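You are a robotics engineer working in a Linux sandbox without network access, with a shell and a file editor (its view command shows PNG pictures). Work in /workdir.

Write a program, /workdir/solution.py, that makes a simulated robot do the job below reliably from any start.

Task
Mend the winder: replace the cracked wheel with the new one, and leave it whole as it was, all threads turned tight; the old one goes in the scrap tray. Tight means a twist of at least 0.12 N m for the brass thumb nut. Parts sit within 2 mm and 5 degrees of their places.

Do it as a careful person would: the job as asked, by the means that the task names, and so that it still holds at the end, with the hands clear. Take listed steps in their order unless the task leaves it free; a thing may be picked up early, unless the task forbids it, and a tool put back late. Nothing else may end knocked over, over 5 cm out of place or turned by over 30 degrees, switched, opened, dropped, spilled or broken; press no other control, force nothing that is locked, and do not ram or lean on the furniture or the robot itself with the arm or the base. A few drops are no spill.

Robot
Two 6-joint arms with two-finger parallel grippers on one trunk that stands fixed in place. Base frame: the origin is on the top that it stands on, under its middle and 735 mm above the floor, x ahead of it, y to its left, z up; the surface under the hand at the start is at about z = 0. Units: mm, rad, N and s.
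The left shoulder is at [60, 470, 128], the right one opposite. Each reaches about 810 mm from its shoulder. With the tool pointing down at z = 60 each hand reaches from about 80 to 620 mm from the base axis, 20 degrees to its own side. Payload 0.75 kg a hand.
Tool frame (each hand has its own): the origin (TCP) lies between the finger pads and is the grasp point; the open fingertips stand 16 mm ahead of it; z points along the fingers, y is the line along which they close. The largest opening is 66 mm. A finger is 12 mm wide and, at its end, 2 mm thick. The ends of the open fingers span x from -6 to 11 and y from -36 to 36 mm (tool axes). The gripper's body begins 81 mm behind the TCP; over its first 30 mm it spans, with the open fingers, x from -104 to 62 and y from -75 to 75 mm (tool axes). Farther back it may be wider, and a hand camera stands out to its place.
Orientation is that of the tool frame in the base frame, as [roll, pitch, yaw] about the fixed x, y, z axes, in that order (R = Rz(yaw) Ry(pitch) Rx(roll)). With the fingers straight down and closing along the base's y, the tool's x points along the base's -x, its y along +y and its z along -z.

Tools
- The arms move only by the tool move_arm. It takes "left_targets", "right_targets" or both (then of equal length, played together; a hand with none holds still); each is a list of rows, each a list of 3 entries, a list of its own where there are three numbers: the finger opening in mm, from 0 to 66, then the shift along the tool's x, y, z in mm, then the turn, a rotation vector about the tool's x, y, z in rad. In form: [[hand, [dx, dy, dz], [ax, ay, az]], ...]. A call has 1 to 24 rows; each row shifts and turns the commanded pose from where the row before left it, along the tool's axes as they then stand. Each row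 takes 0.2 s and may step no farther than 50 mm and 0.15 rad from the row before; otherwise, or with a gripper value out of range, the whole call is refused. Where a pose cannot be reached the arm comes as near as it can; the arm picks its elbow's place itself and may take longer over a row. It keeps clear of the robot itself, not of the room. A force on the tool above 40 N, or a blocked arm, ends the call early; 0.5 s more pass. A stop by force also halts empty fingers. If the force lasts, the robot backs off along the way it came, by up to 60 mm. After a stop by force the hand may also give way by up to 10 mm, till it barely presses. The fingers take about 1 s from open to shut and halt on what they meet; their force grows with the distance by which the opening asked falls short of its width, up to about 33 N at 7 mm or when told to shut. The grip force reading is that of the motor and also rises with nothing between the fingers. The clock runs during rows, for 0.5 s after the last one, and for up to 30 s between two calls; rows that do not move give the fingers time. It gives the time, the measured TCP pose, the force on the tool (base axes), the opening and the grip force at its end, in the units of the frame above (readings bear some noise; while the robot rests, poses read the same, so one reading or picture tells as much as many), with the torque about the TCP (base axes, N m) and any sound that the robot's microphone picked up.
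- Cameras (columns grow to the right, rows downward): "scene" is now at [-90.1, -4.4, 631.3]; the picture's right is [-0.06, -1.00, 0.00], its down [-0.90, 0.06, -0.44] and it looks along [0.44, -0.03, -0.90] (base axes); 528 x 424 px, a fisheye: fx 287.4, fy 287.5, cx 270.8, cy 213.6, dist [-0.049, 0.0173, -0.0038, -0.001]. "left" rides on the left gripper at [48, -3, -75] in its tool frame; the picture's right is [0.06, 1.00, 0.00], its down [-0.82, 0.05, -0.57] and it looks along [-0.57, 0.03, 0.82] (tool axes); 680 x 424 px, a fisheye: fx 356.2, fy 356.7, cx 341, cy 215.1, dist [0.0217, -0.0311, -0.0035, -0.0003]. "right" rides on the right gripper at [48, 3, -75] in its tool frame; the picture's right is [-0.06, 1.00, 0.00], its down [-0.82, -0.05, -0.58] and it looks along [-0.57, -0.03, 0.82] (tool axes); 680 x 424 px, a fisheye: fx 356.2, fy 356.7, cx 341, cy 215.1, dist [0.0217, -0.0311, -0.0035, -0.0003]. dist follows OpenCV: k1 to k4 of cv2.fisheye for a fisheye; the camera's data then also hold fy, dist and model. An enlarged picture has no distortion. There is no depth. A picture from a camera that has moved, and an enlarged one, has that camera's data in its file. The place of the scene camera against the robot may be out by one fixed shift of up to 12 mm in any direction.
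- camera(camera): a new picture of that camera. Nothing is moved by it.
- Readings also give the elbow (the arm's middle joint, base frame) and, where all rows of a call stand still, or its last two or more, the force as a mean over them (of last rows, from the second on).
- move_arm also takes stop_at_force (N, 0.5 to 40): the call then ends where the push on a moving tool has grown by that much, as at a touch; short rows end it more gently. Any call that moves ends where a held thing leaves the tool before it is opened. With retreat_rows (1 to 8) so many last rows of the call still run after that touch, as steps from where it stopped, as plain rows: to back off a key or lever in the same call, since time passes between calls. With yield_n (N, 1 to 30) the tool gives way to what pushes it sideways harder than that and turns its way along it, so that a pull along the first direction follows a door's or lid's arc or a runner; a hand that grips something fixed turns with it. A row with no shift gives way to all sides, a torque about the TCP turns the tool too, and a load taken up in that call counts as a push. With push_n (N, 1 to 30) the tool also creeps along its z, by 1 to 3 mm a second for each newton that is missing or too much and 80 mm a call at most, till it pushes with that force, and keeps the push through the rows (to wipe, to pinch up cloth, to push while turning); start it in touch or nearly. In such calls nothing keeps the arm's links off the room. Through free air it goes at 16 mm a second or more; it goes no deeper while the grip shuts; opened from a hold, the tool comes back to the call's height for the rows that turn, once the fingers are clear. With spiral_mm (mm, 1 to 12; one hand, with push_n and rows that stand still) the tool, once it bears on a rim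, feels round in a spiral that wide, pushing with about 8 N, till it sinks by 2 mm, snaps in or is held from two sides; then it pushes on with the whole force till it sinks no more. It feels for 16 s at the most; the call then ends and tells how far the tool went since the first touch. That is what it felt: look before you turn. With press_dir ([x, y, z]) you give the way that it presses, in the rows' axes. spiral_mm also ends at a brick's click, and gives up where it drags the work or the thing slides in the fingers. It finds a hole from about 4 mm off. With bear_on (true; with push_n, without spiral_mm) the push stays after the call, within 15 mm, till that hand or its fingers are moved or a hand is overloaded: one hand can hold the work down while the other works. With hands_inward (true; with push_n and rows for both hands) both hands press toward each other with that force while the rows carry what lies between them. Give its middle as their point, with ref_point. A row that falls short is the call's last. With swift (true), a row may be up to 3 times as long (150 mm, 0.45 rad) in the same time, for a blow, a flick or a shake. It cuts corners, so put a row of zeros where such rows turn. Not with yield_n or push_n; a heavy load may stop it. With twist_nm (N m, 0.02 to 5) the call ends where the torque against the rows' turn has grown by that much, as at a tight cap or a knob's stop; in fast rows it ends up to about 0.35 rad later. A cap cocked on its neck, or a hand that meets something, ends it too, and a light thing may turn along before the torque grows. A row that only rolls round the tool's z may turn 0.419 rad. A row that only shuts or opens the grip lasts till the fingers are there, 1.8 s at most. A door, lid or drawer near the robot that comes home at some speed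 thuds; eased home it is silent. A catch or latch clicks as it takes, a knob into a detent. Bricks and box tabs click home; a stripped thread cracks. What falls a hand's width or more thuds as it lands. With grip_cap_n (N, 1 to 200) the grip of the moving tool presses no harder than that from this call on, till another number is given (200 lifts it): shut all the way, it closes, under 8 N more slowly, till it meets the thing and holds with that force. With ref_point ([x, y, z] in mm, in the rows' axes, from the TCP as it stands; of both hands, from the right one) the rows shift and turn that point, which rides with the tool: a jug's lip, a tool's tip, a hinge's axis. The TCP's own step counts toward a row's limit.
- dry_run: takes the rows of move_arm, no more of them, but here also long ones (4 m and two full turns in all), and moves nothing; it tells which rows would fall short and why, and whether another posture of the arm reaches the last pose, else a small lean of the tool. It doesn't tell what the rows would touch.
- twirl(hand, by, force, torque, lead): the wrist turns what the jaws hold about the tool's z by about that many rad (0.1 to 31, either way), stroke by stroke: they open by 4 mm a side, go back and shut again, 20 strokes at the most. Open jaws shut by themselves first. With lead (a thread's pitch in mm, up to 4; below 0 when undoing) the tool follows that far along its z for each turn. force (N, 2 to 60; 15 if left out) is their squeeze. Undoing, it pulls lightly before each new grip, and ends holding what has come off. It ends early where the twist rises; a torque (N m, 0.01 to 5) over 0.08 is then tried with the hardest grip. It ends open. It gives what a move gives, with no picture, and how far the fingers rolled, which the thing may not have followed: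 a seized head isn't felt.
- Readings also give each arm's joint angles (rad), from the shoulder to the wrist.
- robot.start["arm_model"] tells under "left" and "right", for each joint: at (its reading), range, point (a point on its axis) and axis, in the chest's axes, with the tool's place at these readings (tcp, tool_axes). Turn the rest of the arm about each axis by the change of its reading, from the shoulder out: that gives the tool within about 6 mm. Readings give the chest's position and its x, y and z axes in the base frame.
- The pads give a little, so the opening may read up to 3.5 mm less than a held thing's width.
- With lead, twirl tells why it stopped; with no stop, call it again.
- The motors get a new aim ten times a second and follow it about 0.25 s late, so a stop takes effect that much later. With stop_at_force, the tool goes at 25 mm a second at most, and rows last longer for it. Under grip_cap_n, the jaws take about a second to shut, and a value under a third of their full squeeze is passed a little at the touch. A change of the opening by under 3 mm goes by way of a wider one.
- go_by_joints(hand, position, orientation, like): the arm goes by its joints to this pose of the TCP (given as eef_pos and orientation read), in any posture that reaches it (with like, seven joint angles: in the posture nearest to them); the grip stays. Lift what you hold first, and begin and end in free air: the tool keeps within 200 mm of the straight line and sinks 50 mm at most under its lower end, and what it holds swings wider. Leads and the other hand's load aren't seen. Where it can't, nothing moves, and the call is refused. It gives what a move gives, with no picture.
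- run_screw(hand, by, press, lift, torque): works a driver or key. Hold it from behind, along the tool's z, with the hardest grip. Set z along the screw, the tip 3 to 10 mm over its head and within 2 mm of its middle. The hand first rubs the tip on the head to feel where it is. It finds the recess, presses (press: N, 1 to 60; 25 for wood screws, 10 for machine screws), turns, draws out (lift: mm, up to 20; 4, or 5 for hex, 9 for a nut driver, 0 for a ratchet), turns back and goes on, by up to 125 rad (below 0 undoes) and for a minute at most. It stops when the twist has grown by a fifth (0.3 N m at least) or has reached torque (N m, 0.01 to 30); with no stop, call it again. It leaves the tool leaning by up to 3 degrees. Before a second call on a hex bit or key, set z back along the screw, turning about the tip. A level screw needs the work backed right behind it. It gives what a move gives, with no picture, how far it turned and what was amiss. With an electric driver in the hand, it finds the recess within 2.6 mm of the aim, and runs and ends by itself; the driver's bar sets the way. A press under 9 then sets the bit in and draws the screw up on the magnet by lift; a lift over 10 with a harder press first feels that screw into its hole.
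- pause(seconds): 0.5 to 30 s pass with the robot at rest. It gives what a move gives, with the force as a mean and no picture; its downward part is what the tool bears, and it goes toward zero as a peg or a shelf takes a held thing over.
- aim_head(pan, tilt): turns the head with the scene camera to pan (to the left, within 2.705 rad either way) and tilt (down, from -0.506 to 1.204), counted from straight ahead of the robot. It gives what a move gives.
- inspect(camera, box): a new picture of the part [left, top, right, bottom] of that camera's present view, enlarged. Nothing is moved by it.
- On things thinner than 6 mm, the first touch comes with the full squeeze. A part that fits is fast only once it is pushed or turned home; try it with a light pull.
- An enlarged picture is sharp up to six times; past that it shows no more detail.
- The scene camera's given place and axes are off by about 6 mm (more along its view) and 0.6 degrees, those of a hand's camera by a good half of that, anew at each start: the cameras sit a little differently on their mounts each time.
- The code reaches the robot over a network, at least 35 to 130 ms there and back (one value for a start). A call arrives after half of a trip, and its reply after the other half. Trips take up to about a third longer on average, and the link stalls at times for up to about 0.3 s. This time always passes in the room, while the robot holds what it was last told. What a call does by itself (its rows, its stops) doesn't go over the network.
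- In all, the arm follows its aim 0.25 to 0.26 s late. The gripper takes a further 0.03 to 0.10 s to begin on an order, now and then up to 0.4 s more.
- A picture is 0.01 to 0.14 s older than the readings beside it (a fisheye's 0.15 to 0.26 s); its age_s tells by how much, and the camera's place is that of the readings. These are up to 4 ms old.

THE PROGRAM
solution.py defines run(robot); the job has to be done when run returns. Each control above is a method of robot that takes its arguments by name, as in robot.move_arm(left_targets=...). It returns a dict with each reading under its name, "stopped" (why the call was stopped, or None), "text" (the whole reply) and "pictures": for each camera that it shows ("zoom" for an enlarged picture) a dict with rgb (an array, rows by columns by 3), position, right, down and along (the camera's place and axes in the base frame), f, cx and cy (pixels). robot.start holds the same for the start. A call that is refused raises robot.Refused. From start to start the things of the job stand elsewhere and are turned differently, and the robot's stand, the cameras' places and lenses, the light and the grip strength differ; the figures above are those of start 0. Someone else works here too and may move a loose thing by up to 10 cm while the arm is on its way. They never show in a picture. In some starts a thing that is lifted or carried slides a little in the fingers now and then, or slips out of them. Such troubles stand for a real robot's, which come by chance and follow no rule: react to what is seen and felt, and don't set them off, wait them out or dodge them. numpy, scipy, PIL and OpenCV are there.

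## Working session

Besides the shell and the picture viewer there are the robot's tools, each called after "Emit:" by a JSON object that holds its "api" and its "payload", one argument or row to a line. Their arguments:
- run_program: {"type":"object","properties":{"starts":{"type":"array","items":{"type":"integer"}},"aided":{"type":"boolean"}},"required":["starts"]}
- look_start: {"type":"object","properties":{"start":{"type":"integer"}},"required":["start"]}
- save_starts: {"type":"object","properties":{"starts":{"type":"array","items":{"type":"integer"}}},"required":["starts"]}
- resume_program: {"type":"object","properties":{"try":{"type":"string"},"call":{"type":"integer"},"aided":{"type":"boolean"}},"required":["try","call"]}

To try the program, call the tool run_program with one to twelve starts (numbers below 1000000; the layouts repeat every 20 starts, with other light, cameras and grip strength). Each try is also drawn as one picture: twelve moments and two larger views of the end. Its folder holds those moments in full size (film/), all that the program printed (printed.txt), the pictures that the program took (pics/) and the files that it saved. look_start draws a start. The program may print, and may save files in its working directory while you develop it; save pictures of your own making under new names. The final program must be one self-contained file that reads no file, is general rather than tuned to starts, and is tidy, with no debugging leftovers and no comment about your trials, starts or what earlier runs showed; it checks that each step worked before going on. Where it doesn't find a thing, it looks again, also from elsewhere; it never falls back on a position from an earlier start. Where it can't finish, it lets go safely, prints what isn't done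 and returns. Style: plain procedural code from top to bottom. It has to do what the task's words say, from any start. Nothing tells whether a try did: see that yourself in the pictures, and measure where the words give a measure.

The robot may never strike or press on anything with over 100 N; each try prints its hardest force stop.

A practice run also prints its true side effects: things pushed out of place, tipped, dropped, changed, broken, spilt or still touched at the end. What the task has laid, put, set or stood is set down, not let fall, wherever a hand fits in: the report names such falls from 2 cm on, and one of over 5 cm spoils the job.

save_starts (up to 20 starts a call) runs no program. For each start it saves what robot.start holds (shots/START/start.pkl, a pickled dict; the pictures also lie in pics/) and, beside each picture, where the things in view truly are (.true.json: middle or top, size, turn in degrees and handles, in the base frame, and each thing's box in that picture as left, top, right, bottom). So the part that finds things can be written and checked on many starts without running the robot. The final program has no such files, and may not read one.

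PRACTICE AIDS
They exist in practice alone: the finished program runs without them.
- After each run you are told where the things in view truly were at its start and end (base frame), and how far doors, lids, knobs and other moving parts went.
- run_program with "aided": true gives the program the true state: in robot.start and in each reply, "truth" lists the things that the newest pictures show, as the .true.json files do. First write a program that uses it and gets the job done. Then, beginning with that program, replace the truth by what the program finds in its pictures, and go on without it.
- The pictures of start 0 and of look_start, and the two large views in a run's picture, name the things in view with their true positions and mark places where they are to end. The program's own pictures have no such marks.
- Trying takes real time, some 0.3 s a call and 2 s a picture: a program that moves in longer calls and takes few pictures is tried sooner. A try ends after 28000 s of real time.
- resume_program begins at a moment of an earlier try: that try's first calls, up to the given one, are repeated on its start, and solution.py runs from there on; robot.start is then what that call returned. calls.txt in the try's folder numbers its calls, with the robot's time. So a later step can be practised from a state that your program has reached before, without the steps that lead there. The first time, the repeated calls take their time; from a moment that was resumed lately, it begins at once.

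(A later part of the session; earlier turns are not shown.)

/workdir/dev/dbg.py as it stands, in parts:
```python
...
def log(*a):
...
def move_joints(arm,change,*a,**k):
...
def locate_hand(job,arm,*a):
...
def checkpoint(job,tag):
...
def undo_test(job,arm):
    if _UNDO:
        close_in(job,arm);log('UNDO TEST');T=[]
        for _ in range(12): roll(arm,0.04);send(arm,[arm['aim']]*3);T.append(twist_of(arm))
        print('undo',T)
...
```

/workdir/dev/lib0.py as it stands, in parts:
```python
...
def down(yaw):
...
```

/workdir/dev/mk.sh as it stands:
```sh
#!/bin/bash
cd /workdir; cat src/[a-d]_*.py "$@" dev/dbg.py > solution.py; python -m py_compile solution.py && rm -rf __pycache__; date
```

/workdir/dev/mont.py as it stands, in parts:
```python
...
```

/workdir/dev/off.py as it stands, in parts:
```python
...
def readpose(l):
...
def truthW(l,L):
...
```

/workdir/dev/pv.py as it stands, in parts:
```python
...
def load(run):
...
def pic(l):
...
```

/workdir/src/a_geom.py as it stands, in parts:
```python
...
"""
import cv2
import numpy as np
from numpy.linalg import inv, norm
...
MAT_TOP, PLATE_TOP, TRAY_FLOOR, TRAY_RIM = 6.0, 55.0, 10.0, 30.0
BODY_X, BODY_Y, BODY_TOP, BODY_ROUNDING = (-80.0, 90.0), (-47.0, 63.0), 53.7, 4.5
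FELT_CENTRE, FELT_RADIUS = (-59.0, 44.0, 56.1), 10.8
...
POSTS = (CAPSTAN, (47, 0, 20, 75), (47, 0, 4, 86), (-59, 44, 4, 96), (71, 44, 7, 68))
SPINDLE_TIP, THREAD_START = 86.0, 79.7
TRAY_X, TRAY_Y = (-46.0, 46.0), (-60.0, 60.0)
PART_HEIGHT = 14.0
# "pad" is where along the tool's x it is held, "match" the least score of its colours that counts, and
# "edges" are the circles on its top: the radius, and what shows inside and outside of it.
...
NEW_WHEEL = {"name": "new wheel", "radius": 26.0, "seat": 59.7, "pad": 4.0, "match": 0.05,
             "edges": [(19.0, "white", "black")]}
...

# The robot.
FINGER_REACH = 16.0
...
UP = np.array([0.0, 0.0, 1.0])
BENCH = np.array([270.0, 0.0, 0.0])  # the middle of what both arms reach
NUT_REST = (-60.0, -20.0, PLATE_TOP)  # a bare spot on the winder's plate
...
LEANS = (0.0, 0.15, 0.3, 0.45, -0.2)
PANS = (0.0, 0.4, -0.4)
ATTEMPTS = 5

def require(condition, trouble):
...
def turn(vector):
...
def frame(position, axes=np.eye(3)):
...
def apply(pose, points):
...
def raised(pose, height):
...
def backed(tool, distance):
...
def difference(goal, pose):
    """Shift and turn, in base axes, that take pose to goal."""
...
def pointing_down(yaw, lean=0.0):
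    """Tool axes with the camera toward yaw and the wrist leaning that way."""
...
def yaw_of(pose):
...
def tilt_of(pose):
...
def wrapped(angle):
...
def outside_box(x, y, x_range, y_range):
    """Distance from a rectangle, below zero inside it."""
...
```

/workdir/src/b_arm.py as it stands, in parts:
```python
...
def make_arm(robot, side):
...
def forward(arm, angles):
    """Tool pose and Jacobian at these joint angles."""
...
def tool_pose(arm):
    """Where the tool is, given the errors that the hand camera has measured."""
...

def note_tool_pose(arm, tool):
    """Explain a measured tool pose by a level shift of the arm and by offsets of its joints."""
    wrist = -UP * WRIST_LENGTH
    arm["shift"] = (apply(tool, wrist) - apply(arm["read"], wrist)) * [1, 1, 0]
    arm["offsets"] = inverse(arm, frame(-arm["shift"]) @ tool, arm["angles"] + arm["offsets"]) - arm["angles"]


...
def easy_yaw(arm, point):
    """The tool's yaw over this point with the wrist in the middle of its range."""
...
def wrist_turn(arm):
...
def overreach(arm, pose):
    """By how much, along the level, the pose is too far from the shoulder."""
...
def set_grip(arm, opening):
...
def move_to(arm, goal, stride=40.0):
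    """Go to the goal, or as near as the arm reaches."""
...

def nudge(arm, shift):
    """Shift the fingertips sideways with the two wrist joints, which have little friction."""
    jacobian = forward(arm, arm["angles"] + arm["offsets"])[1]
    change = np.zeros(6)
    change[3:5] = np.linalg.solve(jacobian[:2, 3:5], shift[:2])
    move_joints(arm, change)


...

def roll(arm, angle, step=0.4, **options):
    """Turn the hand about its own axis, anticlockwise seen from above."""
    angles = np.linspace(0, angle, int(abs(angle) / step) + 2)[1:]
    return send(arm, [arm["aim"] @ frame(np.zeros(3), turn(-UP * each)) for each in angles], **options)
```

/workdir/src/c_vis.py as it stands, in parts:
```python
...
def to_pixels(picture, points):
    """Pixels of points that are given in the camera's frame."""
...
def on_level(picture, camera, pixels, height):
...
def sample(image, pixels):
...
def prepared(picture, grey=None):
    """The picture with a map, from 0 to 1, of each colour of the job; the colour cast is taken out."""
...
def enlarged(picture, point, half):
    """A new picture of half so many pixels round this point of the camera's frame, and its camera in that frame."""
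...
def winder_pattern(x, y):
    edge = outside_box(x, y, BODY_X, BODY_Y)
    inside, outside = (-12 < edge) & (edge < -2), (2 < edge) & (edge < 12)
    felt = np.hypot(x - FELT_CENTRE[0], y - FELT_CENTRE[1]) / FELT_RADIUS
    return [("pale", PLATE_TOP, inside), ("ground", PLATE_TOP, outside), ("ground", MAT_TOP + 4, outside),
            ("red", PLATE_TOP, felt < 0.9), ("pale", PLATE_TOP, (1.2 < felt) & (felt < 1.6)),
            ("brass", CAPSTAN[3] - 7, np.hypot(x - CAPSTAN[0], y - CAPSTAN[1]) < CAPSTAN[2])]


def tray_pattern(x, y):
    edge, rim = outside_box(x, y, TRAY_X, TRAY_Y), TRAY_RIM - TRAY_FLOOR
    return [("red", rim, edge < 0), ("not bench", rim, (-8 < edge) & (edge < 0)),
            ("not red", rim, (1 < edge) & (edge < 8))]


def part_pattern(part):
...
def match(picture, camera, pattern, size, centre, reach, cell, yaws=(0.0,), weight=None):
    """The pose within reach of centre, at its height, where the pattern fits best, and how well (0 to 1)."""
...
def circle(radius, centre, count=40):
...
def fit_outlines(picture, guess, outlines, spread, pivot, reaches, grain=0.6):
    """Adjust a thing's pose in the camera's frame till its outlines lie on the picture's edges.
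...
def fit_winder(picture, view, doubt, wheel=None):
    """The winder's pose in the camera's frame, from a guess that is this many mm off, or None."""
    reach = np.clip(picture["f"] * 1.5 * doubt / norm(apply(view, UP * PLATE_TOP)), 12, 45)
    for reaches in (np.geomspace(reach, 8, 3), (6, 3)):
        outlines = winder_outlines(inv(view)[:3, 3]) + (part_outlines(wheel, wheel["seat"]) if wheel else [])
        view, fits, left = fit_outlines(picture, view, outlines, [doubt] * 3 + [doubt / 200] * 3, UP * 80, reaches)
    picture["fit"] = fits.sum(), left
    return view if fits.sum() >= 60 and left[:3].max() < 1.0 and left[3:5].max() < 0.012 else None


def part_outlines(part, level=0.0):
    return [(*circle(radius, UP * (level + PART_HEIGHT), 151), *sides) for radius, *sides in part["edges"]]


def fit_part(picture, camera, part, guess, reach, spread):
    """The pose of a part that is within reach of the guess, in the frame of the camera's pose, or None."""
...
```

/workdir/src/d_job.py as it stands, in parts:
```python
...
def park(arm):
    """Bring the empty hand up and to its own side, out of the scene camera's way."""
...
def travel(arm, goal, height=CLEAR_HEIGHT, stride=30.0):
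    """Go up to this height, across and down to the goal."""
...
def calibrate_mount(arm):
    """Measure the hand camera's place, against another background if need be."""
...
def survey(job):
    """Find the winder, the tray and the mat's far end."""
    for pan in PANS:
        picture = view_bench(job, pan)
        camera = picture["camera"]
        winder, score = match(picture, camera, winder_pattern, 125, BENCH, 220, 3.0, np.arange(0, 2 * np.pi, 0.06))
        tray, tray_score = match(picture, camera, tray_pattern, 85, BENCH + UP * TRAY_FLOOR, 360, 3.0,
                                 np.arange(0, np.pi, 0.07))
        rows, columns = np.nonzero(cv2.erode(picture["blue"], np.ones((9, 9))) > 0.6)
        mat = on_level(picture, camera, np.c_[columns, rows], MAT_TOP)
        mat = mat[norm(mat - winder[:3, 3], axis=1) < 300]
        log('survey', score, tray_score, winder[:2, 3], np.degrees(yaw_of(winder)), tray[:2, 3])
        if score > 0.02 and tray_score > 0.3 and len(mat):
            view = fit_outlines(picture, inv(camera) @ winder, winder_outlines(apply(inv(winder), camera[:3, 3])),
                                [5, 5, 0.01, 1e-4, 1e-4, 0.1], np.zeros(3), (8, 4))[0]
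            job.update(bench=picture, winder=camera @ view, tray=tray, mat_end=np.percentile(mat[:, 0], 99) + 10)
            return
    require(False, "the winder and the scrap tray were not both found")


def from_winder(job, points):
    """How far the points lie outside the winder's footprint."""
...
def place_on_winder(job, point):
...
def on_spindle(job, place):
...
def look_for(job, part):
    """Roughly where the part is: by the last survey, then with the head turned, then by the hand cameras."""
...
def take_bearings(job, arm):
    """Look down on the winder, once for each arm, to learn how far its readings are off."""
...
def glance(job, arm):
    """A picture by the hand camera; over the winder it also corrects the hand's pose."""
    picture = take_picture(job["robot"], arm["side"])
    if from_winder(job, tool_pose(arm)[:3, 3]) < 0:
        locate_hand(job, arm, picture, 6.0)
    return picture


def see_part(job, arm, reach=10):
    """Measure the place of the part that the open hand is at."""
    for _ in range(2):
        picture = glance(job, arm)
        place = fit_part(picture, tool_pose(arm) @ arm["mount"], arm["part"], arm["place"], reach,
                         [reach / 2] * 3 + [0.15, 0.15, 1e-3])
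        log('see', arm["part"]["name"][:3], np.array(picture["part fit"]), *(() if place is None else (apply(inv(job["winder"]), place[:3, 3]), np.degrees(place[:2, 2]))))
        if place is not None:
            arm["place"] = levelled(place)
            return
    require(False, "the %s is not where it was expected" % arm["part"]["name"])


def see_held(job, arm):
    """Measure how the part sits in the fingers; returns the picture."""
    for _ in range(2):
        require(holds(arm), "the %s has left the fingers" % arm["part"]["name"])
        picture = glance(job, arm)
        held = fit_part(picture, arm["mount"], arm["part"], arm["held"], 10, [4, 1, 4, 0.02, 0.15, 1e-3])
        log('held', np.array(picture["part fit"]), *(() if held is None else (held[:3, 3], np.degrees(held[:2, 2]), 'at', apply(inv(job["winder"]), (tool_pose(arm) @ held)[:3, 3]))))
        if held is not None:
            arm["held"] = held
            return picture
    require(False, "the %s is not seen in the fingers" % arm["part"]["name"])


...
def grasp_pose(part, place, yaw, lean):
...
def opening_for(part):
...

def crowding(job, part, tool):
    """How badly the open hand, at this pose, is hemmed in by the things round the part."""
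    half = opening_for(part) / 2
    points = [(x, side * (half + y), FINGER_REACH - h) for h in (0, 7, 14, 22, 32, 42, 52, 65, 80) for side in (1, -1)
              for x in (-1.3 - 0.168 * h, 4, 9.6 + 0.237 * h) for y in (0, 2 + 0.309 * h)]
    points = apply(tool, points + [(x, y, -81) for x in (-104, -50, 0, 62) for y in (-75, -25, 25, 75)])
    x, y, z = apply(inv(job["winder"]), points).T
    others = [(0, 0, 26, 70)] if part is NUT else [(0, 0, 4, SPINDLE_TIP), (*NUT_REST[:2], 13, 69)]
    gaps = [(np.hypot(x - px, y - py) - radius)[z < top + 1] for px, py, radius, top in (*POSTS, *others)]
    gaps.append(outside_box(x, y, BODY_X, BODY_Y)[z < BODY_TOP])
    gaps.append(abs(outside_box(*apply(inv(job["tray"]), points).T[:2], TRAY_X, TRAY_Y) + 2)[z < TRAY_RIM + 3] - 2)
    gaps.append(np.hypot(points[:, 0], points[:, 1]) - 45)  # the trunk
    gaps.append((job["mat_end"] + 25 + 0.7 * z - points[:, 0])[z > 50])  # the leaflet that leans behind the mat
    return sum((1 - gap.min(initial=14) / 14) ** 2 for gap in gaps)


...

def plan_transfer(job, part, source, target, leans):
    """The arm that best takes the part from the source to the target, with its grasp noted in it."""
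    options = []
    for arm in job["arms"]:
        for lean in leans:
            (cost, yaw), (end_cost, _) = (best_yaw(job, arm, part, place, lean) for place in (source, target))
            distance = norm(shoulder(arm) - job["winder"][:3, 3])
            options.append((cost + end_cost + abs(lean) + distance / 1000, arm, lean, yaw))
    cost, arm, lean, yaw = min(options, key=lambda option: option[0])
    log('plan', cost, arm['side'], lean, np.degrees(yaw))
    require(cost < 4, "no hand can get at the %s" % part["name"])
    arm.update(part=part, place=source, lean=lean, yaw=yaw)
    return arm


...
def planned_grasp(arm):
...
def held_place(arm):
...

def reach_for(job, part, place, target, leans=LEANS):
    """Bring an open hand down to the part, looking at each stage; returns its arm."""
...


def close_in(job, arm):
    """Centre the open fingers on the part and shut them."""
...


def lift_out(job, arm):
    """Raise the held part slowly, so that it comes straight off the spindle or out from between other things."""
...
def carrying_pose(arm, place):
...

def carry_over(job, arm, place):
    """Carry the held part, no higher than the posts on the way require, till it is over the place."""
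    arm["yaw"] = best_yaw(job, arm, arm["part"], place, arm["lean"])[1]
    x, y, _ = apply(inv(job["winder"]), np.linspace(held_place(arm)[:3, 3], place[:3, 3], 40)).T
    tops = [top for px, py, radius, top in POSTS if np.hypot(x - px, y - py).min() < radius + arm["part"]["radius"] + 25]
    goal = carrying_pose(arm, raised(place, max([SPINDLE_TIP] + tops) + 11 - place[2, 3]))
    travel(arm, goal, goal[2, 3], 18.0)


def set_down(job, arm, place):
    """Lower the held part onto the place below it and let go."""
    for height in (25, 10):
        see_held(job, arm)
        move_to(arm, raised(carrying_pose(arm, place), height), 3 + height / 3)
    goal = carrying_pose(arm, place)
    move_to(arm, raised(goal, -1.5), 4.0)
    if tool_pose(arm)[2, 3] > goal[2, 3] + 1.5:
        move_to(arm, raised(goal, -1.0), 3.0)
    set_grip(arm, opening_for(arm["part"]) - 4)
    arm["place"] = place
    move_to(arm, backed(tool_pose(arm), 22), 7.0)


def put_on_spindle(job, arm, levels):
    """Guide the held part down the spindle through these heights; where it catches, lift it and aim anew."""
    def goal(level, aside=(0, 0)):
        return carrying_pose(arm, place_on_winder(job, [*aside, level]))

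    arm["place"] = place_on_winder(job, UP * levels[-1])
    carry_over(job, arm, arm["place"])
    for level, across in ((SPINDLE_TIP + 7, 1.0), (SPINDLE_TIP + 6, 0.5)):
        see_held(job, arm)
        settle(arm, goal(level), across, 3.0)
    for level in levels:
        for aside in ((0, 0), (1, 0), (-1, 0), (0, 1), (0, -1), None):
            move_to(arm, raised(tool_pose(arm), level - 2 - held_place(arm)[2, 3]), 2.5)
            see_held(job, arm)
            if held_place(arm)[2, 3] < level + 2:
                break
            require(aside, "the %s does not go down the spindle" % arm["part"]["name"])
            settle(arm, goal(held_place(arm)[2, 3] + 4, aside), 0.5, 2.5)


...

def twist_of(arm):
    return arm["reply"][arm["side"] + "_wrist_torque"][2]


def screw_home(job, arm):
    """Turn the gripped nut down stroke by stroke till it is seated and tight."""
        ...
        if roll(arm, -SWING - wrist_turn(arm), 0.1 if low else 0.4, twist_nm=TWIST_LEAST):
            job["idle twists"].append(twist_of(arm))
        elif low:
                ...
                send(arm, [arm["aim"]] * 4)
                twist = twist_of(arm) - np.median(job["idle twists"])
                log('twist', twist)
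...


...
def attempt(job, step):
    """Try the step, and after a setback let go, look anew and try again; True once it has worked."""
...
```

View /workdir/pics/a.png

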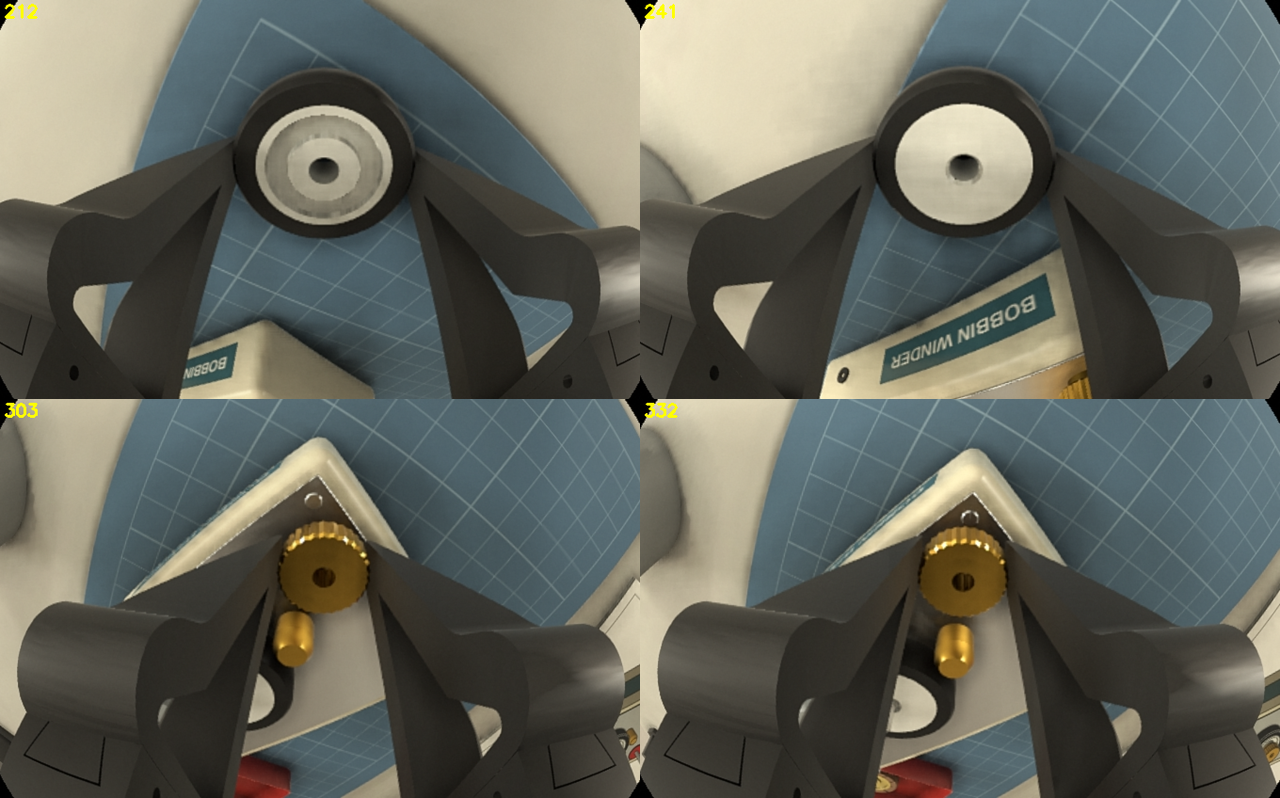

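```bash
cd /workdir && grep -h "LOC FAIL" runs/015_start{19,8,2}/log.txt | sed 's/  */ /g' | cut -c1-70; cat > /tmp/t9.py <<'E'
import sys;sys.path.insert(0,'/workdir/dev')
from off import *
if not os.path.exists('/tmp/benchset.pkl'):
    D=[]
    for run in sorted(glob.glob('/workdir/runs/01[345]_*')):
        run=os.path.basename(run);L=load(run)
        Z=[n for n in L if L[n]['zoom'] and L[n]['cam']=='scene' and L[n]['pic']['f']<600]
        for n in ({Z[0],Z[-1]} if run<'015' else {Z[1],Z[2],Z[-1]}):
            D.append((run,n,L[n-1],L[n],truthW(L[n],L)[0]))
    pickle.dump(D,open('/tmp/benchset.pkl','wb'))
D=pickle.load(open('/tmp/benchset.pkl','rb'))
def p2(x,y):
    edge = outside_box(x, y, BODY_X, BODY_Y)
    inside, outside = (-10 < edge) & (edge < -2), (2 < edge) & (edge < 12)
    felt = np.hypot(x - FELT_CENTRE[0], y - FELT_CENTRE[1]) / FELT_RADIUS
    corners=[("pale",h,inside&(np.hypot(x-cx,y-cy)<30)) for cx in BODY_X for cy in BODY_Y for h in (MAT_TOP+10,BODY_TOP-3)]
    return [*corners, ("ground", PLATE_TOP, outside), ("ground", MAT_TOP + 4, outside),
            ("red", PLATE_TOP, felt < 0.9), ("pale", PLATE_TOP, (1.2 < felt) & (felt < 1.6))]
s=''
for run,n,l0,l,W in D:
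    p=prepared(pic(l),prepared(pic(l0))['grey'])
    s+='%s %3d'%(run[2:],n)
    for pat in(p2,):
        Y=np.arange(-1.2,1.2,.06)+yaw_of(W);near=abs(wrapped(Y-yaw_of(W)))<.15
        a,sa=match(p,p['camera'],pat,125,BENCH,220,3.,Y[near]);b,sb=match(p,p['camera'],pat,125,BENCH,220,3.,Y[~near])
        s+=' %.3f %3.0f /%.3f %3.0f |'%(sa,np.degrees(wrapped(yaw_of(a)-yaw_of(W))),sb,np.degrees(wrapped(yaw_of(b)-yaw_of(W))))
    if len(s)>100: print(s);s=''
print(s)
E
python /tmp/t9.py
```

```text
 LOC FAIL 52 0.9/11 tcp [-60.4 -20.3 98.3] tilt [-0.1 -0.4] yaw -101 j
 LOC FAIL 76 2.3/15 tcp [-51.9 -10.4 71.3] tilt [0.1 0. ] yaw -131 jum
 LOC FAIL 115 1.8/12 tcp [-61.3 -32.3 79.4] tilt [-0. -1.4] yaw -131 j
3_start0 210 0.125  -3 /0.013 -10 |3_start0   7 0.098   0 /0.008 -10 |3_start10 203 0.132   0 /0.010  10 |
3_start10   7 0.102   0 /0.007  10 |3_start14 361 0.197   0 /0.012 -10 |3_start14   7 0.163   0 /0.009  10 |
3_start16 117 0.088   0 /0.026  10 |3_start16   7 0.093   0 /0.027  10 |3_start19 148 0.210   0 /0.026  65 |
3_start19   7 0.224   0 /0.010  10 |3_start5 223 0.221  -3 /0.011 -10 |3_start5   7 0.164   0 /0.005 -10 |
4_start10  11 0.111   0 /0.007  10 |4_start10 334 0.143   0 /0.011  10 |4_start16  11 0.093   0 /0.028  10 |
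4_start16 262 0.055   0 /0.008  10 |4_start19 323 0.244   0 /0.013  10 |4_start19  11 0.224   0 /0.010  10 |
4_start2  11 0.180   0 /0.009  10 |4_start2 324 0.170   0 /0.011  10 |4_start7  11 0.158   0 /0.012 -10 |
4_start7 316 0.182   0 /0.009 -10 |4_start8 313 0.183   0 /0.004 -10 |4_start8  11 0.123   0 /0.004 -10 |
5_start16 138 0.102   0 /0.027  10 |5_start16 203 0.091   0 /0.024  10 |5_start16 154 0.104   0 /0.026  10 |
5_start19 186 0.257   0 /0.025  65 |5_start19 150 0.258   0 /0.012  10 |5_start19 238 0.258   0 /0.012  10 |
5_start2 345 0.128   0 /0.009  10 |5_start2 162 0.183   0 /0.012  10 |5_start2 197 0.187   0 /0.012  10 |
5_start8 176 0.173   0 /0.005 -10 |5_start8 328 0.154   0 /0.007 -10 |5_start8 141 0.178   0 /0.006  10 |
```

```bash
cd /workdir && python - <<'E'
p='src/c_vis.py';s=open(p).read()
a=s.index("    inside, outside = (-12");b=s.index("def tray_pattern")
s=s[:a]+'''    inside, outside = (-10 < edge) & (edge < -2), (2 < edge) & (edge < 12)
    corners = [inside & (np.hypot(x - cx, y - cy) < 30) for cx in BODY_X for cy in BODY_Y]
    felt = np.hypot(x - FELT_CENTRE[0], y - FELT_CENTRE[1]) / FELT_RADIUS
    return [*(("pale", height, corner) for corner in corners for height in (MAT_TOP + 10, BODY_TOP - 3)),
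            ("ground", PLATE_TOP, outside), ("ground", MAT_TOP + 4, outside),
            ("red", PLATE_TOP, felt < 0.9), ("pale", PLATE_TOP, (1.2 < felt) & (felt < 1.6))]


'''+s[b:]
open(p,'w').write(s)
E
sed -i 's/if score > 0.02 and/if score > 0.03 and/' src/d_job.py
cat > /tmp/t8.py <<'E'
import sys;sys.path.insert(0,'/workdir/dev')
from off import *
import matplotlib;matplotlib.use('Agg')
E
cat > /tmp/t8.py <<'E'
import sys;sys.path.insert(0,'/workdir/dev')
from off import *
for run in('013_start5','013_start14','013_start0','013_start10','015_start19','015_start8','015_start2'):
    L=load(run);s=run[2:];k=0
    for n,l in L.items():
        if l['zoom'] or l['cam']=='scene' or n<140:continue
        W,T=truthW(l,L);t=[t for k,t in T.items() if k.startswith('new')][0];c=np.array(t['centre'])
        if norm(c[:2]-readpose(l)[:2,3])>40 or norm(np.array(T['brass thumb nut']['centre'])[:2]-c[:2])<20:continue
        p=dict(prepared(pic(l)),source=l['cam'])
        P=fit_part(p,p['camera'],NEW_WHEEL,frame(c-UP*7),35,[15,15,15,.15,.15,1e-3])
        if P is None: continue
        v=inv(p['camera'])@P
        spokes=np.stack([circle(r,UP*14)[0] for r in np.arange(7,17.6,.5)],1)
        l=sample(p['light'],to_pixels(p,apply(v,spokes)))
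        k+=1
        if k%2: s+=' %s%.2f/%.2f'%('F' if t['tilt']>90 else '',np.median(np.ptp(l,axis=1)),np.median((np.minimum(np.maximum.accumulate(l,1),np.maximum.accumulate(l[:,::-1],1)[:,::-1])-l).max(1)))
    print(s)
E
python /tmp/t8.py; python - <<'E'
import pickle,numpy as np
np.set_printoptions(precision=2,suppress=True)
s=pickle.load(open('/workdir/shots/0/start.pkl','rb'))
m=s['arm_model']['left']
for k in('at','range','axis','point'):print(k,np.array(m[k]).tolist())
E
```

```text
3_start5 0.40/0.38 0.45/0.43 0.56/0.51 0.57/0.52 0.55/0.51 0.56/0.52 0.54/0.46 0.56/0.45
3_start14 0.40/0.36 0.45/0.41 0.45/0.39 0.47/0.41 0.46/0.34 0.52/0.33
3_start0 0.39/0.37 0.46/0.44 0.46/0.43 0.47/0.43 0.44/0.41 0.45/0.41 0.45/0.37 0.49/0.36
3_start10 0.44/0.42 0.54/0.51 0.56/0.45 0.63/0.50 0.62/0.45 0.59/0.43 0.55/0.44
5_start19 0.25/0.24 0.29/0.27 0.40/0.35 0.38/0.34 0.45/0.34
5_start8 0.38/0.36 0.47/0.45 0.49/0.40 0.45/0.38 0.44/0.37 0.43/0.37 0.44/0.36 0.51/0.35 0.47/0.32 0.46/0.39
5_start2 0.33/0.31 0.41/0.38 0.38/0.33 F0.01/0.01 F0.05/0.01 F0.05/0.01 F0.06/0.01 F0.06/0.01 F0.06/0.01 F0.10/0.01
at [0.68522, 0.03735, 0.0, 1.49453, 0.00052, 1.62857, 0.6826]
range [[-3.05433, 3.05433], [-1.81514, 1.22173], [0.0, 0.0], [0.03491, 3.10669], [-3.05433, 3.05433], [-1.8326, 2.19911], [-3.05433, 3.05433]]
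axis [[0.0, 0.0, -1.0], [0.6328, 0.7743, 0.0], [0.0, 0.0, 0.0], [0.6328, 0.7743, 0.0], [-0.7737, 0.6324, -0.039], [0.6329, 0.7743, -0.0005], [0.0149, -0.0116, 0.9998]]
point [[60.0, 470.0, -48.0], [60.0, 470.0, 0.0], [60.0, 470.0, 0.0], [114.7, 425.3, 297.6], [269.5, 298.8, 305.4], [346.8, 235.6, 309.3], [345.3, 236.8, 204.6]]
```

```bash
cd /workdir && python - <<'E'
def edit(p,pairs):
    s=open(p).read()
    for a,b in pairs:
        if isinstance(a,tuple):
            i=s.index(a[0]);j=s.index(a[1],i) if a[1] else len(s);s=s[:i]+b+s[j:]
        else:
            assert s.count(a)==1,(a,s.count(a));s=s.replace(a,b)
    open(p,'w').write(s)
import inspect
open('dev/ed.py','w').write('''def edit(p,pairs):
    p='/workdir/src/'+p if '/' not in p else p
    s=open(p).read()
    for a,b in pairs:
        if isinstance(a,tuple):
            i=s.index(a[0]);j=s.index(a[1],i) if a[1] else len(s);s=s[:i]+b+s[j:]
        else:
            assert s.count(a)==1,(a,s.count(a));s=s.replace(a,b)
    open(p,'w').write(s)
''')
edit('src/a_geom.py',[
(('# "pad" is where','# The robot.'),'''# "pad" is where along the tool's x it is held, and "match" the least score of its colours that counts.
# "faces" lists the circles on its top and, if other, its underside: radius, height, what shows inside and outside.
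OLD_WHEEL = {"name": "cracked wheel", "radius": 26.0, "seat": 59.7, "pad": 4.0, "match": 0.15,
             "faces": [[(19.0, 14, "yellow", "brown")]]}
NEW_WHEEL = {"name": "new wheel", "radius": 26.0, "seat": 59.7, "pad": 4.0, "match": 0.05,
             "faces": [[(19.0, 14, "white", "black")]]}
NUT = {"name": "thumb nut", "radius": 13.0, "seat": 73.7, "pad": 0.5, "match": 0.15,
       "faces": [[(3.2, 14, "rough", "smooth"), (12.0, 14, "smooth", "rough")],
                 [(3.2, 14, "rough", "smooth"), (8.6, 14, "smooth", "rough")]]}

'''),
('PANS = (','TURNING_LEAN = -0.6  # with this lean the hand clears the bench both with a part that lies and one that stands\nPANS = ('),
('ATTEMPTS = 5','ATTEMPTS = 7'),
])
edit('src/b_arm.py',[
(('def nudge(','def roll('),'''def nudge(arm, shift, axes):
    """Shift the fingertips along the x and y of these axes with the two wrist joints, which have little friction."""
    jacobian = axes.T @ forward(arm, arm["angles"] + arm["offsets"])[1][:3]
    change = np.zeros(6)
    change[3:5] = np.linalg.solve(jacobian[:2, 3:5], shift[:2])
    move_joints(arm, change)


def settle(arm, goal, across, along):
    """Correct the pose till it is this near to the goal, across and along the axis of the part's place."""
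    axes = arm["place"][:3, :3]
    for count in range(14):
        miss = difference(goal, tool_pose(arm))
        require(count == 0 or miss[2] > -5 or push_on(arm) < 12, "the fingers have met something")
        shift = miss[:3] @ axes
        if abs(shift[2]) > along or norm(shift[:2]) > 3 or norm(miss[3:]) > 0.025:
            move_to(arm, goal, 6.0)
        elif norm(shift[:2]) > across:
            nudge(arm, shift, axes)
        else:
            return


'''),
('def note_tool_pose(','''def push_on(arm):
    return arm["reply"][arm["side"] + "_contact_force"][2]


def twist_on(arm):
    return arm["reply"][arm["side"] + "_wrist_torque"][2]


def note_tool_pose('''),
])
edit('src/c_vis.py',[
('part_outlines(wheel, wheel["seat"]) if wheel','face_outlines(wheel["faces"][0], wheel["seat"]) if wheel'),
(('def part_outlines(',None),'''def face_outlines(face, level=0.0):
    return [(*circle(radius, UP * (level + height), 151), inside, outside) for radius, height, inside, outside in face]


def shows_groove(picture, view):
    """Whether the wheel's hub has the ring groove that only its top has."""
    spokes = np.stack([circle(radius, UP * PART_HEIGHT)[0] for radius in np.arange(7, 18, 0.5)], 1)
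    light = sample(picture["light"], to_pixels(picture, apply(view, spokes)))
    banks = np.minimum(np.maximum.accumulate(light, 1), np.maximum.accumulate(light[:, ::-1], 1)[:, ::-1])
    return np.median((banks - light).max(1)) > 0.08


def fit_part(picture, camera, part, guess, reach, spread):
    """The pose of a part that is within reach of the guess, or None, and whether it shows its underside."""
    view = inv(camera) @ guess
    spot, score = match(picture, inv(view), part_pattern(part), 37, np.zeros(3), reach, 1.0)
    view = view @ spot
    original = picture
    original["part fit"] = score, 0
    if score < part["match"]:
        return None, False
    if part is NUT:
        picture, lens = enlarged(picture, apply(view, UP * PART_HEIGHT), 61)
        camera, view = camera @ lens, inv(lens) @ view
        scale = picture["f"] / norm(view[:3, 3])
        reaches, grain = scale * np.array([2.5, 1.5, 1.0]), 0.25 * scale
    else:
        reaches, grain = np.geomspace(5 * picture["f"] / norm(view[:3, 3]), 3, 4), 0.6
    tries = [fit_outlines(picture, view, face_outlines(face), spread, UP * PART_HEIGHT / 2, reaches, grain)
             for face in part["faces"]]
    side = np.argmax([fits.mean() for _, fits, _ in tries])
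    view, fits, _ = tries[side]
    original["part fit"] = score, *[t[1].mean() for t in tries]
    if fits.mean() < 0.58:
        return None, False
    return camera @ view, side == 1 or (part is NEW_WHEEL and not shows_groove(picture, view))


'''),
])
edit('src/d_job.py',[
('''        rows, columns = np.nonzero(cv2.erode(picture["blue"], np.ones((9, 9))) > 0.6)
        mat = on_level(picture, camera, np.c_[columns, rows], MAT_TOP)
''','''        bare = cv2.distanceTransform(np.uint8(cv2.medianBlur(picture["blue"], 5) > 0.5), cv2.DIST_L2, 5)
        rows, columns = np.nonzero(bare > 4)
        mat = on_level(picture, camera, np.c_[columns, rows], MAT_TOP)
        room = bare[rows, columns] * apply(inv(camera), mat)[:, 2] / picture["f"]
        clearing = mat[room >= min(50, room.max(initial=0))]
'''),
('''            job.update(bench=picture, winder=camera @ view, tray=tray, mat_end=np.percentile(mat[:, 0], 99) + 10)
''','''            job.update(bench=picture, winder=camera @ view, tray=tray, mat_end=np.percentile(mat[:, 0], 99) + 10,
                       clearing=[frame([*spot, MAT_TOP]) for spot in 20 * np.unique(np.round(clearing[:, :2] / 20), axis=0)])
'''),
('''    if from_winder(job, tool_pose(arm)[:3, 3]) < 0:
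        locate_hand(job, arm, picture, 6.0)
''','''    tool = inv(job["winder"]) @ tool_pose(arm)
    if norm(tool[:2, 3]) < 25:
        require(any(locate_hand(job, arm, picture, doubt) for doubt in (6.0, 20.0)), "the winder is not where it was")
    elif outside_box(*tool[:2, 3], BODY_X, BODY_Y) < 0 and tool[2, 3] > 105 and tool[2, 2] < -0.85:
        locate_hand(job, arm, picture, 6.0)
'''),
('''        place = fit_part(picture, tool_pose(arm) @ arm["mount"], arm["part"], arm["place"], reach,
                         [reach / 2] * 3 + [0.15, 0.15, 1e-3])
        log('see', arm["part"]["name"][:3],''','''        place, arm["upturned"] = fit_part(picture, tool_pose(arm) @ arm["mount"], arm["part"], arm["place"], reach,
                                          [reach / 2] * 3 + [0.15, 0.15, 1e-3])
        log('see', arm["part"]["name"][:3] + '!' * int(arm["upturned"]),'''),
('held = fit_part(picture, arm["mount"]','held, _ = fit_part(picture, arm["mount"]'),
(('def crowding(','def plan_transfer('),'''def hand_points(opening):
    """Points on the fingers, and a little outside the gripper's body and its camera, in the tool's frame."""
    fingers = [(x, side * (opening / 2 + y), FINGER_REACH - h) for h in (0, 7, 14, 22, 32, 42, 52, 65, 80)
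               for side in (1, -1) for x in (-1.3 - 0.168 * h, 4, 9.6 + 0.237 * h) for y in (0, 2 + 0.309 * h)]
    body = np.mgrid[-110:68:9j, -80:80:8j, -111:-75:2j].reshape(3, -1).T
    return np.vstack([fingers, body, [(70, y, -58) for y in (-25, 0, 25)]])


def awkwardness(job, arm, part, tool):
    """How badly the open hand, at this pose, is hemmed in by the things round the part, or is out of reach."""
    points = apply(tool, hand_points(opening_for(part)))
    x, y, z = apply(inv(job["winder"]), points).T
    others = [(0, 0, 26, 70)] if part is NUT else [(0, 0, 4, SPINDLE_TIP), (*NUT_REST[:2], 13, 69)]
    gaps = [(np.hypot(x - px, y - py) - radius)[z < top + 1] for px, py, radius, top in (*POSTS, *others)]
    gaps.append(outside_box(x, y, BODY_X, BODY_Y)[z < BODY_TOP])
    gaps.append(abs(outside_box(*apply(inv(job["tray"]), points).T[:2], TRAY_X, TRAY_Y) + 2)[z < TRAY_RIM + 3] - 2)
    gaps.append(np.hypot(points[:, 0], points[:, 1]) - 45)  # the trunk
    gaps.append((job["mat_end"] + 25 + 0.7 * z - points[:, 0])[z > 50])  # the leaflet that leans behind the mat
    gaps.append(z[z < 0])
    strain = max(overreach(arm, raised(tool, 35)), 0) / 4
    return sum((1 - gap.min(initial=14) / 14) ** 2 for gap in gaps) + strain + abs(tool[2, 1])


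def best_yaw(job, arm, part, place, lean):
    """The cost of the best yaw for the hand round the part at this place, and that yaw."""
    easy, now = easy_yaw(arm, place[:3, 3]), wrist_turn(arm)
    return min((awkwardness(job, arm, part, grasp_pose(part, place, easy + swing, lean)) + 0.05 * abs(swing - now),
                easy + swing) for swing in np.linspace(-1.9, 1.9, 39))


def stood(part, place, yaw):
    """The part's pose when it stands on its rim at this place, facing toward yaw."""
    return backed(frame(place[:3, 3] + UP * part["radius"], turn(turn(UP * yaw)[:, 1] * np.pi / 2)), PART_HEIGHT / 2)


def plan_turning(job, part, place):
    """The arm, the site and the yaw that give the most room for turning the part over."""
    options = []
    for arm in job["arms"]:
        for site in [place_on_winder(job, NUT_REST)] if part is NUT else job["clearing"]:
            for swing in np.linspace(-0.75, 0.75, 7):
                yaw = easy_yaw(arm, site[:3, 3]) + np.pi / 2 + swing
                cost = sum(awkwardness(job, arm, part, backed(grasp_pose(part, pose, way, TURNING_LEAN), distance))
                           for way in (yaw, yaw - np.pi) for pose in (site, stood(part, site, way)) for distance in (0, 60))
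                options.append((cost + 0.3 * abs(swing) + norm(site - place) / 500, arm, site, yaw))
    cost, arm, site, yaw = min(options, key=lambda option: option[0])
    log('turning', cost, arm['side'], site[:3, 3], np.degrees(yaw), len(options))
    require(cost < 8, "there is no room to turn the %s over" % part["name"])
    return arm, site, yaw


'''),
(('def reach_for(','def close_in('),'''def hover(job, arm):
    """Bring the open hand to some way behind its grasp, and find the part from there."""
    take_bearings(job, arm)
    arm["grip"] = opening_for(arm["part"])
    travel(arm, backed(planned_grasp(arm), max(70, 95 - arm["place"][2, 3])))
    see_part(job, arm, 30)


def come_near(job, arm):
    move_to(arm, backed(planned_grasp(arm), 45), 16.0)
    see_part(job, arm, 12)
    move_to(arm, backed(planned_grasp(arm), 18), 9.0)


def reach_for(job, part, place, target, leans=LEANS):
    """Bring an open hand that can take the part to the target down to it; returns its arm."""
    arm = plan_transfer(job, part, place, target, leans)
    hover(job, arm)
    cost, arm["yaw"] = best_yaw(job, arm, part, arm["place"], arm["lean"])
    require(cost < 3, "the fingers have no room round the %s" % part["name"])
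    come_near(job, arm)
    arm["refuge"] = target if on_spindle(job, arm["place"]) else arm["place"]
    return arm


'''),
(('def carry_over(','def put_on_spindle('),'''def carry_over(job, arm, place):
    """Carry the held part, no higher than the things on the way require, till it is over the place."""
    arm["yaw"] = best_yaw(job, arm, arm["part"], place, arm["lean"])[1]
    way, berth = np.linspace(held_place(arm)[:3, 3], place[:3, 3], 40), arm["part"]["radius"] + 25
    x, y, _ = apply(inv(job["winder"]), way).T
    tops = [top for px, py, radius, top in POSTS if np.hypot(x - px, y - py).min() < radius + berth]
    tops.append(SPINDLE_TIP if from_winder(job, way).min() < berth else TRAY_RIM)
    goal = carrying_pose(arm, raised(place, max(tops) + 11 - place[2, 3]))
    travel(arm, goal, goal[2, 3], 18.0)


def set_down(job, arm, place):
    """Lower the held part till the place below it bears it, and let go."""
    for height in (25, 10):
        see_held(job, arm)
        move_to(arm, raised(carrying_pose(arm, place), height), 3 + height / 3)
    goal, idle = carrying_pose(arm, place), push_on(arm)
    for height in np.arange(4, -12, -3):
        move_to(arm, raised(goal, height), 3.0)
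        if push_on(arm) > idle + 4 or tool_pose(arm)[2, 3] > goal[2, 3] + height + 4:
            break
    set_grip(arm, opening_for(arm["part"]) - 4)
    arm["place"] = place
    move_to(arm, backed(tool_pose(arm), 30), 7.0)


def turn_over(job, arm):
    """Right the upturned part that the hand is at: stand it on its rim, take it from the other side and lay it down."""
    part, place = arm["part"], arm["place"]
    park(arm)
    arm, site, yaw = plan_turning(job, part, place)
    if norm(site - place) > 15 or tilt_of(place) > 0.1:
        carrier = reach_for(job, part, place, site)
        close_in(job, carrier)
        lift_out(job, carrier)
        carry_over(job, carrier, site)
        set_down(job, carrier, site)
        park(carrier)
    for way, start, end in ((yaw, site, stood(part, site, yaw)), (yaw - np.pi, stood(part, site, yaw - np.pi), site)):
        arm.update(part=part, place=start, yaw=way, lean=TURNING_LEAN, refuge=site)
        hover(job, arm)
        come_near(job, arm)
        close_in(job, arm)
        lift_out(job, arm)
        set_down(job, arm, end)
        travel(arm, frame(site[:3, 3] + UP * 130, pointing_down(easy_yaw(arm, site[:3, 3]))))
    survey(job)


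'''),
(('def twist_of(','def screw_home'),''),
('job["idle twists"].append(twist_of(arm))','job["idle twists"].append(twist_on(arm))'),
('twist = twist_of(arm) - np.median(job["idle twists"])','twist = max(twist, twist_on(arm) - np.median(job["idle twists"]))'),
])
edit('dev/dbg.py',[('twist_of','twist_on')])
E
cat > dev/y1.py <<'E'

def run(robot):
    job = {"robot": robot, "arms": [make_arm(robot, side) for side in ("left", "right")], "mounted": OLD_WHEEL,
           "idle twists": []}
    for arm in job["arms"]:
        park(arm)
        calibrate_mount(arm)
    survey(job)
    try:
        place=look_for(job,NEW_WHEEL)
        turn_over(job,reach_for(job,NEW_WHEEL,place,place))
    except RuntimeError as e:
        print(e);log('SETBACK',e)
    attempt(job,put_nut_aside)
    checkpoint(job,'FLIP NUT')
    survey(job)
    place=look_for(job,NUT)
    turn_over(job,reach_for(job,NUT,place,place))
    place=look_for(job,NUT)
    turn_over(job,reach_for(job,NUT,place,place))
E
dev/mk.sh dev/y1.py
cat > /tmp/t10.py <<'E'
import sys;sys.path.insert(0,'/workdir/dev')
from off import *
class R: pass
out=[];core.log=lambda *a:out.append(a)
for k in range(20):
    r=R();r.start=pickle.load(open('/workdir/shots/%d/start.pkl'%k,'rb'))
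    arms=[make_arm(r,s) for s in('left','right')]
    T={}
    for f in glob.glob('/workdir/shots/%d/pics/*.true.json'%k):
        j=json.load(open(f));T.update({t['name']:t for t in (j if isinstance(j,list) else j['things'])})
    w=T['bench winder'];Rw=turn(UP*np.radians(w['yaw']));b=T['winder project board'];t=T['scrap tray']
    job=dict(arms=arms,winder=frame(np.array([*w['centre'][:2],0])-Rw@[5,8,0],Rw),tray=frame([*t['centre'][:2],10],turn(UP*np.radians(t['yaw']))))
    B=frame([*b['centre'][:2],6],turn(UP*np.radians(b['yaw'])));sx,sy=np.array(b['size'][:2])/2
    job['mat_end']=apply(B,[[sx,sy,0],[-sx,sy,0]])[:,0].max()
    P=apply(B,np.mgrid[-sx+50:sx-50:20,-sy+50:sy-50:20,0:1].reshape(3,-1).T)
    P=P[(from_winder(job,P)>55)&(outside_box(*apply(inv(job['tray']),P).T[:2],TRAY_X,TRAY_Y)>50)]
    job['clearing']=[frame(p) for p in P];s='%2d %d'%(k,len(P))
    for part in(NUT,NEW_WHEEL):
        t0=time.time()
        try: plan_turning(job,part,frame(T['new wheel']['centre']))
        except Exception as e: pass
        s+=' | %.1f %s %s %.0f %.1fs'%(*out[-1][1:3],out[-1][3][:2].round(),out[-1][4],time.time()-t0)
    print(s)
E
python /tmp/t10.py
```

```text
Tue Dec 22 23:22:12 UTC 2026
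 0 44 | 5.7 left [263.  94.] 208 0.0s | 0.4 right [ 238. -120.] -13 1.5s
 1 50 | 4.9 left [240.  65.] 190 0.0s | 0.0 left [137. 186.] 195 1.9s
 2 29 | 10.4 left [224.  60.] 202 0.0s | 0.0 left [209. 174.] 207 1.5s
 3 27 | 26.6 left [138.  61.] 148 0.1s | 0.1 left [135. 193.] 195 1.5s
 4 24 | 5.7 left [243.  55.] 204 0.1s | 0.3 left [232. 184.] 211 1.3s
 5 34 | 5.9 left [236.  41.] 188 0.1s | 0.2 left [274. 184.] 202 1.5s
 6 36 | 8.8 left [232.  36.] 202 0.0s | 0.2 left [237. 147.] 209 1.4s
 7 22 | 4.4 left [201. 151.] 175 0.0s | 0.5 left [170. 240.] 205 0.8s
 8 48 | 8.0 left [191.  86.] 156 0.0s | 0.6 left [219. 195.] 196 1.8s
 9 31 | 5.1 left [183. 125.] 171 0.0s | 0.6 left [156. 214.] 201 1.3s
10 28 | 14.1 left [321.  17.] 210 0.0s | 0.1 left [259. 127.] 210 1.0s
11 30 | 5.8 left [267. 139.] 198 0.0s | 0.2 left [235. 256.] 219 1.5s
12 22 | 9.1 left [247.  11.] 188 0.0s | 0.2 left [233. 107.] 206 0.8s
13 35 | 4.8 left [225.  98.] 161 0.0s | 0.2 left [212. 211.] 210 1.3s
14 51 | 19.9 left [203.   7.] 226 0.0s | 0.2 left [245. 114.] 179 1.8s
15 47 | 4.2 left [172. 143.] 170 0.0s | 0.5 left [172. 261.] 208 2.0s
16 38 | 5.3 left [348. 131.] 206 0.0s | 0.1 left [235. 186.] 212 1.2s
17 23 | 12.2 left [189.  62.] 240 0.1s | 0.2 left [211. 187.] 194 1.3s
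18 41 | 35.4 left [167.   8.] 236 0.1s | 0.1 left [155. 156.] 183 2.3s
19 16 | 14.9 left [204.  53.] 228 0.1s | 0.2 left [234. 153.] 194 0.8s
```

```bash
cd /workdir && python - <<'E'
import sys;sys.path.insert(0,'dev')
from ed import edit
edit('d_job.py',[
(('def stood(','def plan_transfer('),'''def tipped(part, site, yaw, angle):
    """The part's pose when it rests on its rim at this site, tipped by this angle toward yaw."""
    height = part["radius"] * np.sin(angle) + PART_HEIGHT / 2 * np.cos(angle)
    return backed(frame(site[:3, 3] + UP * height, turn(turn(UP * yaw)[:, 1] * angle)), PART_HEIGHT / 2)


def quarter_turn(part, site, yaw, standing):
    """The hand's lean, and the part's pose before and after, for standing it up or laying it down."""
    angle = 1.4 if part is NUT else np.pi / 2  # the nut stands so low that the hand's camera would meet the mat
    start, end = (np.pi / 2, np.pi / 2 - angle) if standing else (0.0, angle)
    return TURNING_LEAN - min(start, end), tipped(part, site, yaw, start), tipped(part, site, yaw, end)


def plan_turning(job, part, place):
    """The arm, the site on the mat and the yaw that give the most room for turning the part over."""
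    options = []
    for arm, site, swing in product(job["arms"], job["clearing"], np.linspace(-0.6, 0.6, 5)):
        yaw = easy_yaw(arm, site[:3, 3]) + np.pi / 2 + swing
        cost = 0.3 * abs(swing) + norm(site - place) / 500
        for way, standing in ((yaw, False), (yaw - np.pi, True)):
            lean, *poses = quarter_turn(part, site, way, standing)
            cost += sum(awkwardness(job, arm, part, backed(grasp_pose(part, pose, way, lean), distance))
                        for pose in poses for distance in (0, 70))
        options.append((cost, arm, site, yaw))
    cost, arm, site, yaw = min(options, key=lambda option: option[0])
    log('turning', cost, arm['side'], site[:3, 3], np.degrees(yaw), len(options))
    require(cost < 4, "there is no room to turn the %s over" % part["name"])
    return arm, site, yaw


'''),
('''    for way, start, end in ((yaw, site, stood(part, site, yaw)), (yaw - np.pi, stood(part, site, yaw - np.pi), site)):
        arm.update(part=part, place=start, yaw=way, lean=TURNING_LEAN, refuge=site)
''','''    for way, standing in ((yaw, False), (yaw - np.pi, True)):
        lean, start, end = quarter_turn(part, site, way, standing)
        arm.update(part=part, place=start, yaw=way, lean=lean, refuge=site)
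''')])
edit('a_geom.py',[('import cv2\n','from itertools import product\n\nimport cv2\n')])
E
dev/mk.sh dev/y1.py
```

```text
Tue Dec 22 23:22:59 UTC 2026
```

Emit:
{"api": "run_program", "payload": {
  "starts": [5,16],
  "aided": true
}}

```text
start 5: the program ran to its end; ended at 365 s after 290 calls; force stops 0; side effects: none; picture: runs/016_start5/film.png
truly, at the start (base frame, mm): bench winder middle [280.0, -15.0, 51.0], turned -75.0 degrees; new wheel middle [317.0, 186.0, 13.0], turned 75.0 degrees; brass thumb nut middle [271.0, -12.0, 81.0], turned -75.0 degrees; cracked wheel middle [271.0, -12.0, 66.0], turned -75.0 degrees; scrap top [295.0, -182.0, 10.0], turned -92.0 degrees; scrap tray middle [295.0, -182.0, 18.0], turned -92.0 degrees; winder project board middle [297.0, -7.0, 3.0], turned -92.0 degrees; winder leaflet middle [584.0, 9.0, 133.0], turned -87.0 degrees
truly, at the end (base frame, mm): bench winder middle [276.0, -13.0, 51.0], turned -78.0 degrees; new wheel middle [230.0, 185.0, 32.0], turned 122.0 degrees; brass thumb nut middle [351.0, 95.0, 13.0], turned -15.0 degrees; cracked wheel middle [267.0, -10.0, 66.0], turned -78.0 degrees; scrap top [295.0, -182.0, 10.0], turned -92.0 degrees; winder project board middle [297.0, -7.0, 3.0], turned -92.0 degrees; scrap tray middle [295.0, -182.0, 18.0], turned -92.0 degrees; winder leaflet middle [584.0, 9.0, 133.0], turned -87.0 degrees
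the new wheel is not where it was expected
CRASH RuntimeError: the thumb nut is not where it was expected

start 16: the program ran to its end; ended at 414 s after 333 calls; force stops 0; side effects: none; picture: runs/016_start16/film.png
truly, at the start (base frame, mm): bench winder middle [368.0, 63.0, 51.0], turned -97.0 degrees; new wheel middle [244.0, 132.0, 13.0], turned -73.0 degrees; brass thumb nut middle [360.0, 69.0, 81.0], turned -97.0 degrees; cracked wheel middle [360.0, 69.0, 66.0], turned -97.0 degrees; scrap top [301.0, -146.0, 10.0], turned -95.0 degrees; scrap tray middle [301.0, -146.0, 18.0], turned -95.0 degrees; winder project board middle [312.0, 29.0, 3.0], turned -95.0 degrees; winder leaflet middle [597.0, -4.0, 133.0], turned -90.0 degrees
truly, at the end (base frame, mm): bench winder middle [368.0, 63.0, 51.0], turned -97.0 degrees; new wheel middle [242.0, 209.0, 13.0], turned -44.0 degrees; brass thumb nut middle [321.0, 208.0, 19.0], turned -69.0 degrees; cracked wheel middle [360.0, 69.0, 66.0], turned -97.0 degrees; scrap top [301.0, -146.0, 10.0], turned -95.0 degrees; winder project board middle [312.0, 29.0, 3.0], turned -95.0 degrees; scrap tray middle [301.0, -146.0, 18.0], turned -95.0 degrees; winder leaflet middle [597.0, -4.0, 133.0], turned -90.0 degrees
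CRASH RuntimeError: the thumb nut is not where it was expected
```

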